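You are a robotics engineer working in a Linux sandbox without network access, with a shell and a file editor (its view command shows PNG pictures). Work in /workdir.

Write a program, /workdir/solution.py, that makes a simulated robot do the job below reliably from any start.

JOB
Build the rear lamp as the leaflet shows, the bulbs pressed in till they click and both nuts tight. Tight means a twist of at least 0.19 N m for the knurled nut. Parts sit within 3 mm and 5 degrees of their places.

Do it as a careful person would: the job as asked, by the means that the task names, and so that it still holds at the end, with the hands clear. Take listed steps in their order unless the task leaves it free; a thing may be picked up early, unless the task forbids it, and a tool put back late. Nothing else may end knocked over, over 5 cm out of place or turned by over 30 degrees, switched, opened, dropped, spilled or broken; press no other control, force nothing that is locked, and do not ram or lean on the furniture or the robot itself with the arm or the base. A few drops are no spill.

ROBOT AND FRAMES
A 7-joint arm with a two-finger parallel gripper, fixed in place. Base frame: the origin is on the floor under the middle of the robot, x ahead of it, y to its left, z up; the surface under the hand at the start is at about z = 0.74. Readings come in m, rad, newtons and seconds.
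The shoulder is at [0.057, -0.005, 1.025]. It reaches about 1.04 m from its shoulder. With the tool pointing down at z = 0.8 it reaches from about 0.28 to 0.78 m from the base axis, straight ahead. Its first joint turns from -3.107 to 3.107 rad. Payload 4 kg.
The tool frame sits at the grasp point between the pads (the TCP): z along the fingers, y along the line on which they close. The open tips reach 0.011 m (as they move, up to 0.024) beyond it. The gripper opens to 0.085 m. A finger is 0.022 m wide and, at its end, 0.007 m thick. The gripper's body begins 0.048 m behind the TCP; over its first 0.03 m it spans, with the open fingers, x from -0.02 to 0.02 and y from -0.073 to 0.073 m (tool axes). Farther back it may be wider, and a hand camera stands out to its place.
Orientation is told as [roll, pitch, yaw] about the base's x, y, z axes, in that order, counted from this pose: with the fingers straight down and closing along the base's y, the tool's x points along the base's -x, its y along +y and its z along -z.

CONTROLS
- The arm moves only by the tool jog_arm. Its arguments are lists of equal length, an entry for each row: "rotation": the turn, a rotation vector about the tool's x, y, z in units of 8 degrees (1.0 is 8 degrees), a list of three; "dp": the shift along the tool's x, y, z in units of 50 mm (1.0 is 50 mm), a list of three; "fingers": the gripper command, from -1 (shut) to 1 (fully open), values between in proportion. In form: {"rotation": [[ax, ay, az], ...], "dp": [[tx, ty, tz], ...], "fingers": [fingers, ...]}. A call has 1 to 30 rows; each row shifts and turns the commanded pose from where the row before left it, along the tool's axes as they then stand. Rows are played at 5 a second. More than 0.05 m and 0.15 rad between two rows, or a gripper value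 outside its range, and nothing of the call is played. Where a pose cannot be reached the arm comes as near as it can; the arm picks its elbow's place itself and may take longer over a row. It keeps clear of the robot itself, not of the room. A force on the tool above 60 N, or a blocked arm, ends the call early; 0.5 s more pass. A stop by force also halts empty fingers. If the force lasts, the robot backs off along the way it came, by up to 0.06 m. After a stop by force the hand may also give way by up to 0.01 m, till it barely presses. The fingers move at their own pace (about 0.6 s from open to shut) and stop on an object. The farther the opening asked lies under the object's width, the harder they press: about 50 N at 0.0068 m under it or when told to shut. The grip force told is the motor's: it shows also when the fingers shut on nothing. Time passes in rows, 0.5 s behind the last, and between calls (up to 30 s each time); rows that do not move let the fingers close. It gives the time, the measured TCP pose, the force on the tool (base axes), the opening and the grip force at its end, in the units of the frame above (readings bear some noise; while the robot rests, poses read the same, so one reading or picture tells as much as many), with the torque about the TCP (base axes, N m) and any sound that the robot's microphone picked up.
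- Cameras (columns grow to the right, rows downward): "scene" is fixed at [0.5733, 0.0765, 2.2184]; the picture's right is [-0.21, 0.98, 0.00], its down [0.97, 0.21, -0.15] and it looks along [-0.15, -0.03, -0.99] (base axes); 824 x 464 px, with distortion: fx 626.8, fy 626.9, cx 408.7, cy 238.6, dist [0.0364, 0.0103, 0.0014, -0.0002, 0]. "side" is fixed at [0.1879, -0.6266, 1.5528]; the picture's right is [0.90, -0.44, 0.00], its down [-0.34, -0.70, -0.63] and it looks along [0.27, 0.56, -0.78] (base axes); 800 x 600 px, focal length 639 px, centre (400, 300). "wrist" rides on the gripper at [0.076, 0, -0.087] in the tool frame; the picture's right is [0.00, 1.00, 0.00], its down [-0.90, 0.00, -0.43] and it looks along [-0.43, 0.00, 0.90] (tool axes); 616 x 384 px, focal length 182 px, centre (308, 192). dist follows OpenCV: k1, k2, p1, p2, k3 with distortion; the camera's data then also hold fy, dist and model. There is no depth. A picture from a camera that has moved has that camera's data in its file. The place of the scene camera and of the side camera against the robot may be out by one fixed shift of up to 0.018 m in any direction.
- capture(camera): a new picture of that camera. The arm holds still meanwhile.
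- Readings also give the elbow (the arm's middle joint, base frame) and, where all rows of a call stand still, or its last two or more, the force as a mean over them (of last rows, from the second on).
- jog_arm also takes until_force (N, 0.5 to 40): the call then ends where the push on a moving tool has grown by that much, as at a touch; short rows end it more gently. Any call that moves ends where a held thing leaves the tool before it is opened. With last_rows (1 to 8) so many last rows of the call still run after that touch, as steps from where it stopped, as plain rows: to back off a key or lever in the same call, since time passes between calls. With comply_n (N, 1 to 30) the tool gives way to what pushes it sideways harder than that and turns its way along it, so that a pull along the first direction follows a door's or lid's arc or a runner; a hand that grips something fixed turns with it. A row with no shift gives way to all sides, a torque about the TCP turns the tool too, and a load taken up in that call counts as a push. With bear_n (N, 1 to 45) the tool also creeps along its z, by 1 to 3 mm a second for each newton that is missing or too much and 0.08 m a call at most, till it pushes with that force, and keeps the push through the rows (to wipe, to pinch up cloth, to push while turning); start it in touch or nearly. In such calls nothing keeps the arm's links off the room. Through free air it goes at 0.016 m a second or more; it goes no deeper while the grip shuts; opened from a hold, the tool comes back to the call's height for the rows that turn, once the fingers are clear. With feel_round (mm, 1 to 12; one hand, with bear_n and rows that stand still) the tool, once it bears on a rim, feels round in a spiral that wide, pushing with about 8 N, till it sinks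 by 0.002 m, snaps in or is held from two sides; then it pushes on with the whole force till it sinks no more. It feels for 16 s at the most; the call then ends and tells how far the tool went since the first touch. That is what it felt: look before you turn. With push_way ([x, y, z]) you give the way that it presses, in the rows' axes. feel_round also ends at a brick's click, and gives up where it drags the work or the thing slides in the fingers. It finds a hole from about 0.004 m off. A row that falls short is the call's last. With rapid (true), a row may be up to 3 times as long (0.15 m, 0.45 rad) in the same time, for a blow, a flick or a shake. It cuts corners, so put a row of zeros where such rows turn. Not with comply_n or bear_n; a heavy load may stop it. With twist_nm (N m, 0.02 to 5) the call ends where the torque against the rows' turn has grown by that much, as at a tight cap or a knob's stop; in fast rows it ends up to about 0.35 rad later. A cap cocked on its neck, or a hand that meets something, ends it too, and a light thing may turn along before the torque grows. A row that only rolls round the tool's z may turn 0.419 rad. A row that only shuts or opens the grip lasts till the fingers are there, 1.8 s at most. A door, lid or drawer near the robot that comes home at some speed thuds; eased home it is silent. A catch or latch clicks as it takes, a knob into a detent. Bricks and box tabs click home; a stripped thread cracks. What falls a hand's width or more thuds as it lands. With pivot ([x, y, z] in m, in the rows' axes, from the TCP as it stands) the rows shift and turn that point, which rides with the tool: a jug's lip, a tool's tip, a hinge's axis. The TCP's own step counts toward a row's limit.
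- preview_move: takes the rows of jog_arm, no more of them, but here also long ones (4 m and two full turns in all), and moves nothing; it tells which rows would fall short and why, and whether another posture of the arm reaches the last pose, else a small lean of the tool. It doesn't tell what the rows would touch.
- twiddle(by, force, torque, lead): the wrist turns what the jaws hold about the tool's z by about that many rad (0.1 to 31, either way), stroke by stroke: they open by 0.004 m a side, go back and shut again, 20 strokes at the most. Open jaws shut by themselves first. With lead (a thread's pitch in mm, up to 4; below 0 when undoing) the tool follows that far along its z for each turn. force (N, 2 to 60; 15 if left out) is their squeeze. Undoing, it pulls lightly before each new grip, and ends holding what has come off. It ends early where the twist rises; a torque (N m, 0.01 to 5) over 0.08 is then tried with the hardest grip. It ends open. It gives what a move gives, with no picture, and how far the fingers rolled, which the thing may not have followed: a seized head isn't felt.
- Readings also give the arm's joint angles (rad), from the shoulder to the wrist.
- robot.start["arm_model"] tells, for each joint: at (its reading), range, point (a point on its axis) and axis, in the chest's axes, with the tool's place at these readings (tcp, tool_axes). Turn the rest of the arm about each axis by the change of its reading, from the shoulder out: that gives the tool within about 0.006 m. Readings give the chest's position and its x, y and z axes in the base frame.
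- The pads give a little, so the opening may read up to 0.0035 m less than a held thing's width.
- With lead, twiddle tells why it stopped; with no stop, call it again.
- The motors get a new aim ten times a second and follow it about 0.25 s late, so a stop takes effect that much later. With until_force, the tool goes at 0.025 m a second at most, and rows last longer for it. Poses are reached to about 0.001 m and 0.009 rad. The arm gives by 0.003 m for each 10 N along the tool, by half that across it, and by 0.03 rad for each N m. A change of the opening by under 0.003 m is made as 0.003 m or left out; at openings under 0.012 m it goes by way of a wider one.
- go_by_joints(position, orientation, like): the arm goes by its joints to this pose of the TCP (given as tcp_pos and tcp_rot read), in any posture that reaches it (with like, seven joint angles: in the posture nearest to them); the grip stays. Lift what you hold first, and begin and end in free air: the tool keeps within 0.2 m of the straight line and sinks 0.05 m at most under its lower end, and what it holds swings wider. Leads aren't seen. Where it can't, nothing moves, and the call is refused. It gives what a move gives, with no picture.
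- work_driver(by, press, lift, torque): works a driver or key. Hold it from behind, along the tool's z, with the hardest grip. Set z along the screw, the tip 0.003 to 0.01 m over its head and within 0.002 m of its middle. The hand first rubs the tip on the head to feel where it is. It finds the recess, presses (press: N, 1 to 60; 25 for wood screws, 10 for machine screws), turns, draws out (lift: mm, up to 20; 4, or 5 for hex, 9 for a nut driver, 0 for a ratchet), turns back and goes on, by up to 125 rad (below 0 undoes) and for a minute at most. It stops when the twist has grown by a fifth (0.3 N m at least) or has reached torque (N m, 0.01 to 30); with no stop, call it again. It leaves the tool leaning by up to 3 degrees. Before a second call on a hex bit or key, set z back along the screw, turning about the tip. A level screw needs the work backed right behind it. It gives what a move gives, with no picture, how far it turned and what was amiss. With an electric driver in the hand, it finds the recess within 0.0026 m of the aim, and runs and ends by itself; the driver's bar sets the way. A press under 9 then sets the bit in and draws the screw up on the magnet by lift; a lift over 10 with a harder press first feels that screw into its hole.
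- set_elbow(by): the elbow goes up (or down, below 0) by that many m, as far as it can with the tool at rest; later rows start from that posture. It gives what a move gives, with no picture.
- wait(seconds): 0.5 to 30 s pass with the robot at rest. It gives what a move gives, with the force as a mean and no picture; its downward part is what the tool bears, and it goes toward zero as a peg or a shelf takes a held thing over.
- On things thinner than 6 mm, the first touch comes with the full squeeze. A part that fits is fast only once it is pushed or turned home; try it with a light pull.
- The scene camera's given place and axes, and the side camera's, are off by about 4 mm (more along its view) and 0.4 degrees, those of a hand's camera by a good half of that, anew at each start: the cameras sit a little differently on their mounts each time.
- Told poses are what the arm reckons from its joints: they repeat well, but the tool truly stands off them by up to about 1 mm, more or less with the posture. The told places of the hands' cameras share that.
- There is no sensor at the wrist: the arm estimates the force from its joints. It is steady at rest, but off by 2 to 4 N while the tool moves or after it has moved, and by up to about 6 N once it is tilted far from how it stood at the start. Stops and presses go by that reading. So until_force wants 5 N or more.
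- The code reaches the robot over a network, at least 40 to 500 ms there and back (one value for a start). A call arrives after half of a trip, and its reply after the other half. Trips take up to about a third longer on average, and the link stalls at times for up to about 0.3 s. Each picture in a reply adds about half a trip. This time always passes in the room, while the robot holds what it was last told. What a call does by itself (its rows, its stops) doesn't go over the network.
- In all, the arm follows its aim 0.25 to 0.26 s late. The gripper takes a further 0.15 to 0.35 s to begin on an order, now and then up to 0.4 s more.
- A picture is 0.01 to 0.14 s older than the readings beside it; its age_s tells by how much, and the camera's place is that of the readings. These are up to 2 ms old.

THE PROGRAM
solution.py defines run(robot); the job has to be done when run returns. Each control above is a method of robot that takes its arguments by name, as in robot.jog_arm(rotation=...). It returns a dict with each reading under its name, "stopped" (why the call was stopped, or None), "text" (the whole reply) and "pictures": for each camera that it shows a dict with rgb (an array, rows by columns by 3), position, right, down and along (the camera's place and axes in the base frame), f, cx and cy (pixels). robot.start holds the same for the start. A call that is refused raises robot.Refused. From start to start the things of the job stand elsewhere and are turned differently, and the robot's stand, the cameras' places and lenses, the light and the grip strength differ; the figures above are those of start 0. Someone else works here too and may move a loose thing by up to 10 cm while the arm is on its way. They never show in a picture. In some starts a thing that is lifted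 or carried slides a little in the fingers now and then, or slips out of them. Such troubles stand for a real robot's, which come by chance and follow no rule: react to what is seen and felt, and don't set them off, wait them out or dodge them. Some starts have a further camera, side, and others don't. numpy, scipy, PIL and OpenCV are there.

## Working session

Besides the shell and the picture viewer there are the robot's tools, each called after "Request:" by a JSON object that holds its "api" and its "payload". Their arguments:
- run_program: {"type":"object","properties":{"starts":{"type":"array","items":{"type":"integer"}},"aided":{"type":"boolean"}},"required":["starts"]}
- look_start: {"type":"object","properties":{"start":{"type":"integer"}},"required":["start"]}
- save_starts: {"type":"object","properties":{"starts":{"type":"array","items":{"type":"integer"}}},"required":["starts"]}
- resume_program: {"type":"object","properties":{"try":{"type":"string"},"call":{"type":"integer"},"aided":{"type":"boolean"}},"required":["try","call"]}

Start 0 reads:
clock: 0.0
tcp_pos: [0.4521, 0.0845, 1.1086]
tcp_rot: [0.002, 0.0, 0.0]
wrist_force: [0.0, 0.0, 0.0]
torque: [0.0, 0.0, 0.0]
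width: 0.0851
gripper_force: 0.1
joint angles: [-0.574, 0.429, -1.22, 1.395, 0.401, 1.588, 2.534]
elbow: [0.1972, -0.1, 1.41]
chest position: [-0.0001, 0.0001, 1.0247]
chest axes: [[1.0, -0.0002, 0.0], [0.0002, 1.0, 0.0], [0.0, 0.0, 1.0]]
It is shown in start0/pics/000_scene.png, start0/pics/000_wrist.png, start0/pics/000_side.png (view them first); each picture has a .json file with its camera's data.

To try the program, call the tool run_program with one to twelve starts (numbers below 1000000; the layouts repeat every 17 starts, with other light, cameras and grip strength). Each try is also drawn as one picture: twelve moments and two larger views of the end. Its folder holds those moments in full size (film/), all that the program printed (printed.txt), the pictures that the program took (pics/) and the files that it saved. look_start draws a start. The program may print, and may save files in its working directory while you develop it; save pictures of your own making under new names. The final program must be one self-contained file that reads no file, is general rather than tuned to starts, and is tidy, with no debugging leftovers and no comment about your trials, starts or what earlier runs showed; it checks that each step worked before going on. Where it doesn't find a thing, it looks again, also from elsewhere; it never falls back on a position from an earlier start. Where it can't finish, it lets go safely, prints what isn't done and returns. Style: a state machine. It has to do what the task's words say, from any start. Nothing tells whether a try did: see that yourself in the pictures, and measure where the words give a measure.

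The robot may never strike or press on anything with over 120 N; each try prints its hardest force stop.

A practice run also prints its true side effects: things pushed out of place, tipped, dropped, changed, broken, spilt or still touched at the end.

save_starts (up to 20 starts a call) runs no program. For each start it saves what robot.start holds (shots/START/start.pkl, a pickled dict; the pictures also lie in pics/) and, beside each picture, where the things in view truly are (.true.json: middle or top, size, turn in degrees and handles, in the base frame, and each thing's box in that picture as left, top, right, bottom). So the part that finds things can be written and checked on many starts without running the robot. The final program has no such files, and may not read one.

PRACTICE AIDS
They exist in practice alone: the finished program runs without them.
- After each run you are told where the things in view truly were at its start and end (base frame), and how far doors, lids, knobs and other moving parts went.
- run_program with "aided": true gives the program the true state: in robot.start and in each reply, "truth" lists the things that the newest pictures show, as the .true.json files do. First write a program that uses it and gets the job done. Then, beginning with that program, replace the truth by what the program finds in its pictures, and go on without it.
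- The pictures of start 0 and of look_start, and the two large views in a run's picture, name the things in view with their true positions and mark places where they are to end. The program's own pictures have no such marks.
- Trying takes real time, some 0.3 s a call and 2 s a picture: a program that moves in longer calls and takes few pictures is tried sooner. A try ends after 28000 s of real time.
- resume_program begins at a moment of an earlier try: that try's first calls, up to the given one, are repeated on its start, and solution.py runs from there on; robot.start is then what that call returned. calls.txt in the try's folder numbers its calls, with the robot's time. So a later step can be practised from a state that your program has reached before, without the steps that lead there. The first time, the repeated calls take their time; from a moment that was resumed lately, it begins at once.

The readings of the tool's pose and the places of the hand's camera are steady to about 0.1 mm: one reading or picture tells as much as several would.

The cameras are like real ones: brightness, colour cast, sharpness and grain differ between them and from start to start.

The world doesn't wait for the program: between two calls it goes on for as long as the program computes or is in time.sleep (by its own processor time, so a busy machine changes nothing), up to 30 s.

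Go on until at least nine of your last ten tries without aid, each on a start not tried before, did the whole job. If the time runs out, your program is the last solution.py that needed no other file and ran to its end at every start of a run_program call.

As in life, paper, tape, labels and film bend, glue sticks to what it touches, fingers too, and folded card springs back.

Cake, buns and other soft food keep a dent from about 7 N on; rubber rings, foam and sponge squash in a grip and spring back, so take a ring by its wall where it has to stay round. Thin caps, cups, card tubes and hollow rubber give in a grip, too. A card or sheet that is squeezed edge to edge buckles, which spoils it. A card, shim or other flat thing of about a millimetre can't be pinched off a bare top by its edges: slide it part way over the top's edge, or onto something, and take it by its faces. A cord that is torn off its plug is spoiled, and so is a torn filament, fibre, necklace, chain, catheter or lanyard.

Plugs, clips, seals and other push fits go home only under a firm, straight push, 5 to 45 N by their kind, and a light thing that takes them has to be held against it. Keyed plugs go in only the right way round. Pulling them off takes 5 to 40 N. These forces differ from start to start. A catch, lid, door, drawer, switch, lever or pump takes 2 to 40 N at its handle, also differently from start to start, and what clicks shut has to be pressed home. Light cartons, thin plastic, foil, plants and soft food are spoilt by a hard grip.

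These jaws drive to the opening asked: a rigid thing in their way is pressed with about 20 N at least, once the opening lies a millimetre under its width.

```bash
cd /workdir; ls -laR . | head -50; for f in start0/pics/*.json; do echo $f; cat $f; echo; done; nproc; free -g; python3 -c "import cv2, numpy, scipy; print(cv2.__version__, numpy.__version__, scipy.__version__)"; pip list 2>/dev/null
```

```text
.:
total 16
drwxr-xr-x  4 agent agent 4096 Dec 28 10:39 .
drwxr-xr-x 22 root  root  4096 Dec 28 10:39 ..
drwxr-xr-x  2 agent agent 4096 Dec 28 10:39 pics
drwxr-xr-x  3 agent agent 4096 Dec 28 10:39 start0

./pics:
total 8
drwxr-xr-x 2 agent agent 4096 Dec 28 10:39 .
drwxr-xr-x 4 agent agent 4096 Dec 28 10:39 ..

./start0:
total 12
drwxr-xr-x 3 agent agent 4096 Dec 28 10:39 .
drwxr-xr-x 4 agent agent 4096 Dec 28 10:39 ..
drwxr-xr-x 2 agent agent 4096 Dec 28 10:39 pics

./start0/pics:
total 1576
drwxr-xr-x 2 agent agent   4096 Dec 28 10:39 .
drwxr-xr-x 3 agent agent   4096 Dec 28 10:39 ..
-rw-r--r-- 1 agent agent    275 Jan  1  1970 000_scene.json
-rw-r--r-- 1 agent agent 580744 Jan  1  1970 000_scene.png
-rw-r--r-- 1 agent agent    198 Jan  1  1970 000_side.json
-rw-r--r-- 1 agent agent 693934 Jan  1  1970 000_side.png
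-rw-r--r-- 1 agent agent    196 Jan  1  1970 000_wrist.json
-rw-r--r-- 1 agent agent 312790 Jan  1  1970 000_wrist.png
start0/pics/000_scene.json
{"position": [0.5733, 0.0765, 2.2184], "right": [-0.2088, 0.978, 0.0], "down": [0.9667, 0.2063, -0.1517], "along": [-0.1484, -0.0317, -0.9884], "f": 626.8, "cx": 408.7, "cy": 238.6, "fy": 626.9, "dist": [0.0364, 0.0103, 0.0014, -0.0002, 0], "model": "radial", "age_s": 0.118}
start0/pics/000_side.json
{"position": [0.1879, -0.6266, 1.5528], "right": [0.8997, -0.4365, 0.0], "down": [-0.3398, -0.7003, -0.6277], "along": [0.274, 0.5648, -0.7784], "f": 638.8, "cx": 400.0, "cy": 300.0, "age_s": 0.117}
start0/pics/000_wrist.json
{"position": [0.3761, 0.0837, 1.1945], "right": [-0.0003, 1.0, 0.0011], "down": [0.9025, -0.0001, 0.4306], "along": [0.4306, 0.0011, -0.9025], "f": 182.5, "cx": 308.0, "cy": 192.0, "age_s": 0.112}
2
               total        used        free      shared  buff/cache   available
Mem:               3           0           3           0           0           3
Swap:              0           0           0
4.12.0 2.3.5 1.16.1
```

View /workdir/start0/pics/000_scene.png

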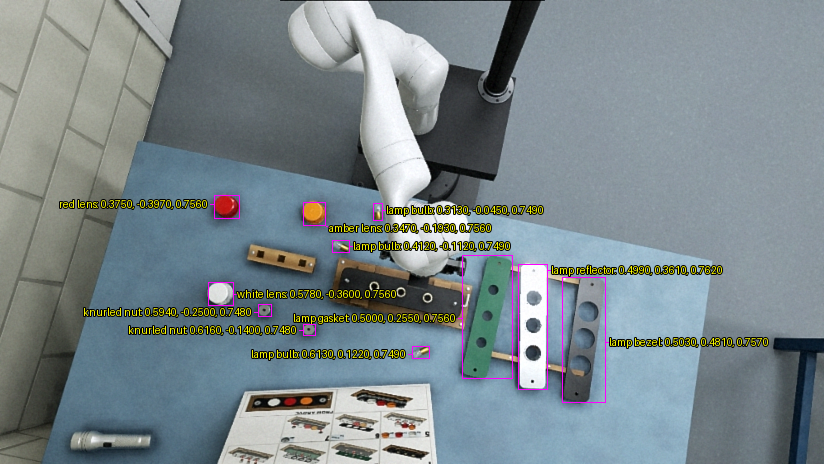

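View /workdir/start0/pics/000_wrist.png

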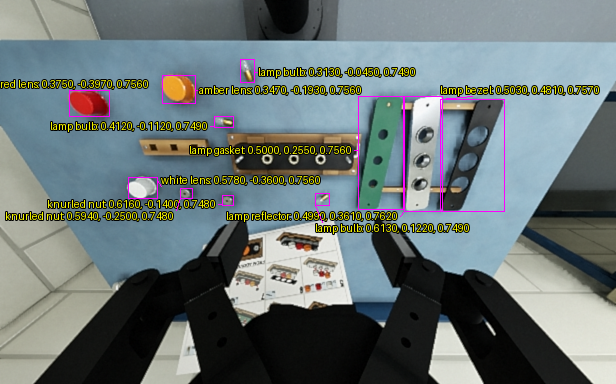

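View /workdir/start0/pics/000_side.png

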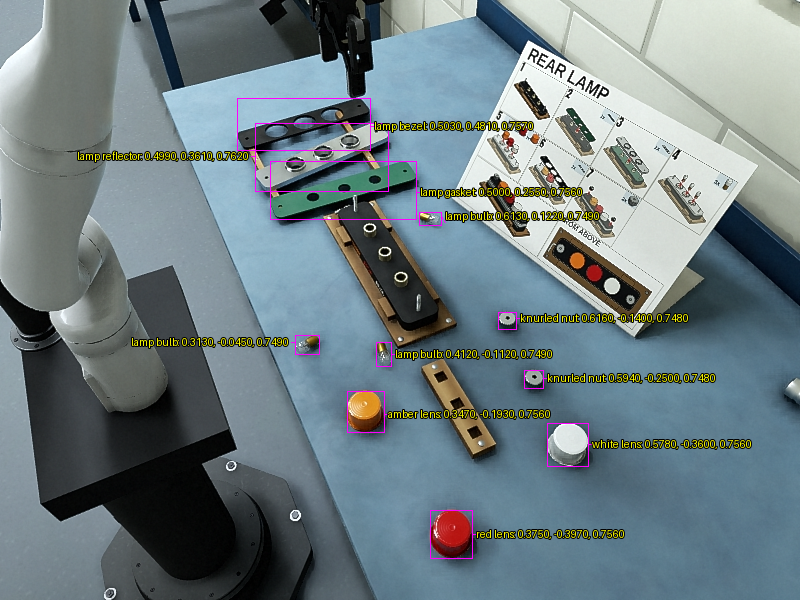

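Request:
{"api": "save_starts", "payload": {"starts": [0,1,2,3,4,5,6,7,8,9,10,11,12,13,14,15,16]}}

```text
shots/0: start.pkl, pics/000_scene.true.json, pics/000_wrist.true.json, pics/000_side.true.json
shots/1: start.pkl, pics/000_scene.true.json, pics/000_wrist.true.json, pics/000_side.true.json
shots/2: start.pkl, pics/000_scene.true.json, pics/000_wrist.true.json, pics/000_side.true.json
shots/3: start.pkl, pics/000_scene.true.json, pics/000_wrist.true.json, pics/000_side.true.json
shots/4: start.pkl, pics/000_scene.true.json, pics/000_wrist.true.json, pics/000_side.true.json
shots/5: start.pkl, pics/000_scene.true.json, pics/000_wrist.true.json, pics/000_side.true.json
shots/6: start.pkl, pics/000_scene.true.json, pics/000_wrist.true.json, pics/000_side.true.json
shots/7: start.pkl, pics/000_scene.true.json, pics/000_wrist.true.json, pics/000_side.true.json
shots/8: start.pkl, pics/000_scene.true.json, pics/000_wrist.true.json, pics/000_side.true.json
shots/9: start.pkl, pics/000_scene.true.json, pics/000_wrist.true.json, pics/000_side.true.json
shots/10: start.pkl, pics/000_scene.true.json, pics/000_wrist.true.json, pics/000_side.true.json
shots/11: start.pkl, pics/000_scene.true.json, pics/000_wrist.true.json, pics/000_side.true.json
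shots/12: start.pkl, pics/000_scene.true.json, pics/000_wrist.true.json, pics/000_side.true.json
shots/13: start.pkl, pics/000_scene.true.json, pics/000_wrist.true.json, pics/000_side.true.json
shots/14: start.pkl, pics/000_scene.true.json, pics/000_wrist.true.json, pics/000_side.true.json
shots/15: start.pkl, pics/000_scene.true.json, pics/000_wrist.true.json, pics/000_side.true.json
shots/16: start.pkl, pics/000_scene.true.json, pics/000_wrist.true.json, pics/000_side.true.json
```

Request:
{"api": "look_start", "payload": {"start": 1}}

```text
clock: 0.0
tcp_pos: [0.3564, 0.2406, 1.1106]
tcp_rot: [0.001, 0.0, -0.002]
wrist_force: [0.0, 0.0, 0.0]
torque: [0.0, 0.0, 0.0]
width: 0.0852
gripper_force: 0.0
joint angles: [0.449, 0.175, -0.281, 1.466, 0.047, 1.506, 2.412]
elbow: [0.1269, 0.0262, 1.4392]
chest position: [-0.0, -0.0, 1.0248]
chest axes: [[1.0, 0.0, 0.0], [0.0, 1.0, 0.0], [0.0, 0.0, 1.0]]
pictures: runs/002_start1/pics/000_scene.png, runs/002_start1/pics/000_wrist.png, runs/002_start1/pics/000_side.png
```

```bash
cd /workdir; ls -R shots/0 runs; cat shots/0/pics/000_scene.true.json; echo; python3 -c "
import pickle
s=pickle.load(open('shots/0/start.pkl','rb'))
for k,v in s.items():
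    if k=='pictures':
        for c,p in v.items(): print(c,{a:(b if a!='rgb' else b.shape) for a,b in p.items()})
    else: print(k,':',v)
"
```

```text
runs:
002_start1

runs/002_start1:
pics

runs/002_start1/pics:
000_scene.json
000_scene.png
000_side.json
000_side.png
000_wrist.json
000_wrist.png

shots/0:
pics
start.pkl

shots/0/pics:
000_scene.json
000_scene.png
000_scene.true.json
000_side.json
000_side.png
000_side.true.json
000_wrist.json
000_wrist.png
000_wrist.true.json
{"time_s": 0.0, "things": [{"name": "lamp gasket", "centre": [0.5, 0.255, 0.756], "size": [0.28, 0.058, 0.004], "yaw": -2.0, "tilt": 0, "foot_top_z": [0.754, 0.758], "box": [462, 255, 512, 378]}, {"name": "lamp reflector", "centre": [0.499, 0.361, 0.762], "size": [0.28, 0.058, 0.016], "yaw": 9.0, "tilt": 0, "foot_top_z": [0.754, 0.77], "box": [518, 264, 547, 389]}, {"name": "amber lens", "centre": [0.347, -0.193, 0.756], "size": [0.053, 0.053, 0.032], "yaw": 124.0, "tilt": 0, "foot_top_z": [0.74, 0.772], "box": [303, 202, 325, 225]}, {"name": "red lens", "centre": [0.375, -0.397, 0.756], "size": [0.053, 0.053, 0.032], "yaw": 115.0, "tilt": 0, "foot_top_z": [0.74, 0.772], "box": [214, 195, 239, 218]}, {"name": "white lens", "centre": [0.578, -0.36, 0.756], "size": [0.053, 0.053, 0.032], "yaw": -82.0, "tilt": 0, "foot_top_z": [0.74, 0.772], "box": [208, 282, 233, 305]}, {"name": "lamp bezel", "centre": [0.503, 0.481, 0.757], "size": [0.28, 0.058, 0.006], "yaw": 1.0, "tilt": 0, "foot_top_z": [0.754, 0.76], "box": [562, 277, 605, 402]}, {"name": "lamp bulb", "centre": [0.613, 0.122, 0.749], "size": [0.018, 0.018, 0.038], "yaw": -168.0, "tilt": 85, "foot_top_z": [0.736, 0.761], "box": [412, 346, 429, 358]}, {"name": "lamp bulb", "centre": [0.313, -0.045, 0.749], "size": [0.018, 0.018, 0.038], "yaw":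 82.0, "tilt": 85, "foot_top_z": [0.736, 0.761], "box": [373, 203, 382, 220]}, {"name": "lamp bulb", "centre": [0.412, -0.112, 0.749], "size": [0.018, 0.018, 0.038], "yaw": 144.0, "tilt": 85, "foot_top_z": [0.736, 0.761], "box": [332, 240, 349, 252]}, {"name": "knurled nut", "centre": [0.616, -0.14, 0.748], "size": [0.026, 0.026, 0.017], "yaw": -62.0, "tilt": 0, "foot_top_z": [0.74, 0.757], "box": [303, 324, 315, 335]}, {"name": "knurled nut", "centre": [0.594, -0.25, 0.748], "size": [0.026, 0.026, 0.017], "yaw": -117.0, "tilt": 0, "foot_top_z": [0.74, 0.757], "box": [258, 304, 271, 316]}]}
stopped : None
text : clock: 0.0
tcp_pos: [0.4521, 0.0845, 1.1086]
tcp_rot: [0.002, 0.0, 0.0]
wrist_force: [0.0, 0.0, 0.0]
torque: [0.0, 0.0, 0.0]
width: 0.0851
gripper_force: 0.1
joint angles: [-0.574, 0.429, -1.22, 1.395, 0.401, 1.588, 2.534]
elbow: [0.1972, -0.1, 1.41]
chest position: [-0.0001, 0.0001, 1.0247]
chest axes: [[1.0, -0.0002, 0.0], [0.0002, 1.0, 0.0], [0.0, 0.0, 1.0]]
clock : 0.0
tcp_pos : [0.4521, 0.0845, 1.1086]
tcp_rot : [0.002, 0.0, 0.0]
wrist_force : [0.0, 0.0, 0.0]
torque : [0.0, 0.0, 0.0]
width : 0.0851
gripper_force : 0.1
joint angles : [-0.574, 0.429, -1.22, 1.395, 0.401, 1.588, 2.534]
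elbow : [0.1972, -0.1, 1.41]
chest position : [-0.0001, 0.0001, 1.0247]
chest axes : [[1.0, -0.0002, 0.0], [0.0002, 1.0, 0.0], [0.0, 0.0, 1.0]]
scene {'position': array([0.5733, 0.0765, 2.2184]), 'right': array([-0.2088,  0.978 ,  0.    ]), 'down': array([ 0.9667,  0.2063, -0.1517]), 'along': array([-0.1484, -0.0317, -0.9884]), 'f': 626.8, 'cx': 408.7, 'cy': 238.6, 'fy': 626.9, 'dist': array([ 0.0364,  0.0103,  0.0014, -0.0002,  0.    ]), 'model': 'radial', 'age_s': 0.118, 'rgb': (464, 824, 3)}
wrist {'position': array([0.3761, 0.0837, 1.1945]), 'right': array([-3.0e-04,  1.0e+00,  1.1e-03]), 'down': array([ 9.025e-01, -1.000e-04,  4.306e-01]), 'along': array([ 0.4306,  0.0011, -0.9025]), 'f': 182.5, 'cx': 308.0, 'cy': 192.0, 'age_s': 0.112, 'rgb': (384, 616, 3)}
side {'position': array([ 0.1879, -0.6266,  1.5528]), 'right': array([ 0.8997, -0.4365,  0.    ]), 'down': array([-0.3398, -0.7003, -0.6277]), 'along': array([ 0.274 ,  0.5648, -0.7784]), 'f': 638.8, 'cx': 400.0, 'cy': 300.0, 'age_s': 0.117, 'rgb': (600, 800, 3)}
arm_model : {'at': [-0.57334, 0.429, -1.21981, 1.39469, 0.40073, 1.5886, 2.53422], 'range': [[-3.05433, 3.05433], [-2.19911, 2.19911], [-3.05433, 3.05433], [0.03491, 2.53073], [-3.05433, 3.05433], [-2.04204, 2.04204], [-3.05433, 3.05433]], 'point': [[0.06, 0.0, -0.1284], [0.0571, -0.0045, 0.0], [0.1271, -0.0573, 0.1913], [0.1973, -0.1, 0.3851], [0.3651, 0.0236, 0.3915], [0.452, 0.0841, 0.3934], [0.4519, 0.0844, 0.226]], 'axis': [[0.0, 0.0, 1.0], [0.5425, 0.8401, 0.0], [-0.3494, 0.2256, -0.9094], [-0.5308, 0.7521, 0.3906], [-0.8214, -0.5701, -0.0185], [-0.5702, 0.8215, 0.0007], [-0.0003, -0.001, 1.0]], 'slides': [False, False, False, False, False, False, False], 'tcp': [0.452, 0.0846, 0.0839], 'tool_axes': [[-1.0, 0.0006, -0.0003], [0.0006, 1.0, 0.001],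 [0.0003, 0.001, -1.0]]}
```

View /workdir/runs/002_start1/pics/000_side.png

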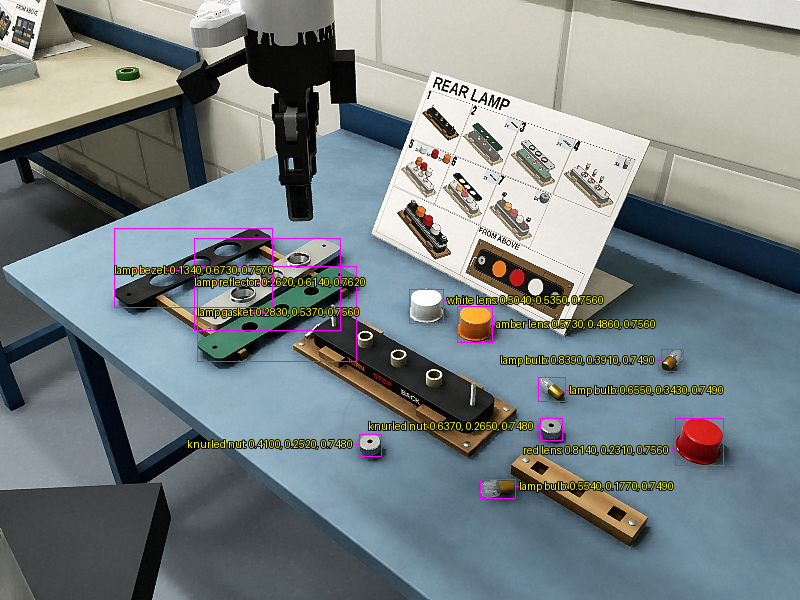

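```bash
cd /workdir; mkdir -p v; python3 -c "
import pickle, cv2, numpy as np, json
S=[pickle.load(open(f'shots/{i}/start.pkl','rb')) for i in range(17)]
for i,s in enumerate(S):
    print(i,s['tcp_pos'],s['tcp_rot'],s['chest position'],{c:(p['rgb'].shape,round(p['f'])) for c,p in s['pictures'].items()}, s['pictures']['scene']['position'], np.round(s['arm_model']['point'][1],3))
for cam in ['scene','side','wrist']:
  for k in range(3):
    ims=[]
    for i in range(6*k,6*k+6):
        im=np.zeros((464,824,3),np.uint8)
        if i<17 and cam in S[i]['pictures']:
            r=S[i]['pictures'][cam]['rgb'][:,:,::-1]
            sc=min(824/r.shape[1],464/r.shape[0]); r=cv2.resize(r,None,fx=sc,fy=sc,interpolation=cv2.INTER_AREA)
            im[:r.shape[0],:r.shape[1]]=r[:464,:824]
            cv2.putText(im,str(i),(10,30),0,1,(0,255,255),2)
        ims.append(im)
    cv2.imwrite(f'v/{cam}{k}.png',np.vstack([np.hstack(ims[j:j+2]) for j in (0,2,4)]))
"
```

```text
0 [0.4521, 0.0845, 1.1086] [0.002, 0.0, 0.0] [-0.0001, 0.0001, 1.0247] {'scene': ((464, 824, 3), 627), 'wrist': ((384, 616, 3), 182), 'side': ((600, 800, 3), 639)} [0.5733 0.0765 2.2184] [ 0.057 -0.004  0.   ]
1 [0.3564, 0.2406, 1.1106] [0.001, 0.0, -0.002] [-0.0, -0.0, 1.0248] {'scene': ((464, 824, 3), 463), 'wrist': ((384, 616, 3), 182), 'side': ((600, 800, 3), 747)} [0.394  0.1366 1.8272] [ 0.062 -0.005  0.   ]
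2 [0.4768, -0.0512, 1.0771] [0.0, 0.0, 0.002] [-0.0002, 0.0, 1.0248] {'scene': ((464, 824, 3), 475), 'wrist': ((384, 616, 3), 182), 'side': ((600, 800, 3), 824)} [0.3206 0.2078 1.8511] [ 0.062 -0.005  0.   ]
3 [0.2502, 0.3858, 1.0881] [0.0, 0.0, 0.0] [0.0, 0.0, 1.0247] {'scene': ((464, 824, 3), 627), 'wrist': ((384, 616, 3), 182), 'side': ((600, 800, 3), 824)} [0.1826 0.02   2.1107] [ 0.065 -0.002  0.   ]
4 [0.509, -0.1909, 1.0383] [0.002, 0.0, 0.002] [0.0001, 0.0001, 1.0249] {'scene': ((464, 824, 3), 627), 'wrist': ((384, 616, 3), 182), 'side': ((600, 800, 3), 824)} [0.1511 0.1683 1.9199] [ 0.06  -0.005  0.   ]
5 [0.1959, 0.416, 1.0802] [0.002, 0.0, 0.0] [0.0, 0.0001, 1.0248] {'scene': ((464, 824, 3), 627), 'wrist': ((384, 616, 3), 182), 'side': ((600, 800, 3), 818)} [0.0042 0.2364 2.2371] [ 0.065 -0.002  0.   ]
6 [0.4597, -0.0201, 1.0368] [0.0, 0.0, 0.0] [-0.0, -0.0001, 1.0248] {'scene': ((464, 824, 3), 561), 'wrist': ((384, 616, 3), 182), 'side': ((600, 800, 3), 681)} [0.0153 0.2908 1.8161] [0.064 0.003 0.   ]
7 [0.4727, 0.0293, 1.0511] [0.0, -0.002, -0.002] [-0.0001, -0.0001, 1.0246] {'scene': ((464, 824, 3), 464), 'wrist': ((384, 616, 3), 182), 'side': ((600, 800, 3), 819)} [0.0052 0.3563 1.8218] [0.064 0.004 0.   ]
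8 [0.2414, 0.289, 1.1075] [0.001, -0.002, 0.0] [-0.0001, 0.0001, 1.0247] {'scene': ((464, 824, 3), 536), 'wrist': ((384, 616, 3), 182), 'side': ((600, 800, 3), 602)} [0.302  0.3766 1.8993] [ 0.064 -0.003  0.   ]
9 [0.4831, -0.2491, 1.0275] [0.0, 0.0, 0.0] [0.0, -0.0, 1.0247] {'scene': ((464, 824, 3), 617), 'wrist': ((384, 616, 3), 182), 'side': ((600, 800, 3), 720)} [ 0.3837 -0.3246  2.1789] [ 0.059 -0.005  0.   ]
10 [0.4344, 0.1503, 1.056] [0.0, 0.002, 0.0] [0.0001, -0.0001, 1.0248] {'scene': ((464, 824, 3), 627), 'wrist': ((384, 616, 3), 182), 'side': ((600, 800, 3), 803)} [0.1577 0.4013 1.805 ] [ 0.058 -0.005  0.   ]
11 [0.3619, 0.262, 1.1048] [0.0, 0.0, 0.0] [0.0, -0.0002, 1.0247] {'scene': ((464, 824, 3), 435), 'wrist': ((384, 616, 3), 182), 'side': ((600, 800, 3), 824)} [-1.7000e-03  3.8590e-01  1.8145e+00] [ 0.063 -0.005  0.   ]
12 [0.5335, -0.0808, 1.0299] [0.0, 0.0, 0.0] [0.0001, -0.0001, 1.0249] {'scene': ((464, 824, 3), 551), 'wrist': ((384, 616, 3), 182), 'side': ((600, 800, 3), 790)} [ 0.291  -0.3354  2.1871] [ 0.062 -0.005  0.   ]
13 [0.5434, -0.0131, 1.0086] [0.0, 0.0, 0.0] [0.0, 0.0002, 1.0248] {'scene': ((464, 824, 3), 472), 'wrist': ((384, 616, 3), 182), 'side': ((600, 800, 3), 655)} [0.2678 0.4024 1.8911] [ 0.057 -0.005  0.   ]
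14 [0.486, -0.1176, 1.0973] [0.0, 0.0, 0.0] [-0.0, -0.0001, 1.0249] {'scene': ((464, 824, 3), 450), 'wrist': ((384, 616, 3), 182), 'side': ((600, 800, 3), 586)} [ 0.7136 -0.2034  1.8349] [ 0.06  -0.005  0.   ]
15 [0.4738, 0.0135, 1.1141] [0.0, -0.002, 0.0] [-0.0, -0.0, 1.0248] {'scene': ((464, 824, 3), 627), 'wrist': ((384, 616, 3), 182), 'side': ((600, 800, 3), 584)} [0.071  0.1475 2.1867] [ 0.064 -0.003  0.   ]
16 [0.2595, 0.3799, 1.0479] [0.002, 0.0, 0.001] [0.0, 0.0001, 1.0249] {'scene': ((464, 824, 3), 536), 'wrist': ((384, 616, 3), 182), 'side': ((600, 800, 3), 764)} [0.286  0.3332 1.8626] [ 0.065 -0.003  0.   ]
```

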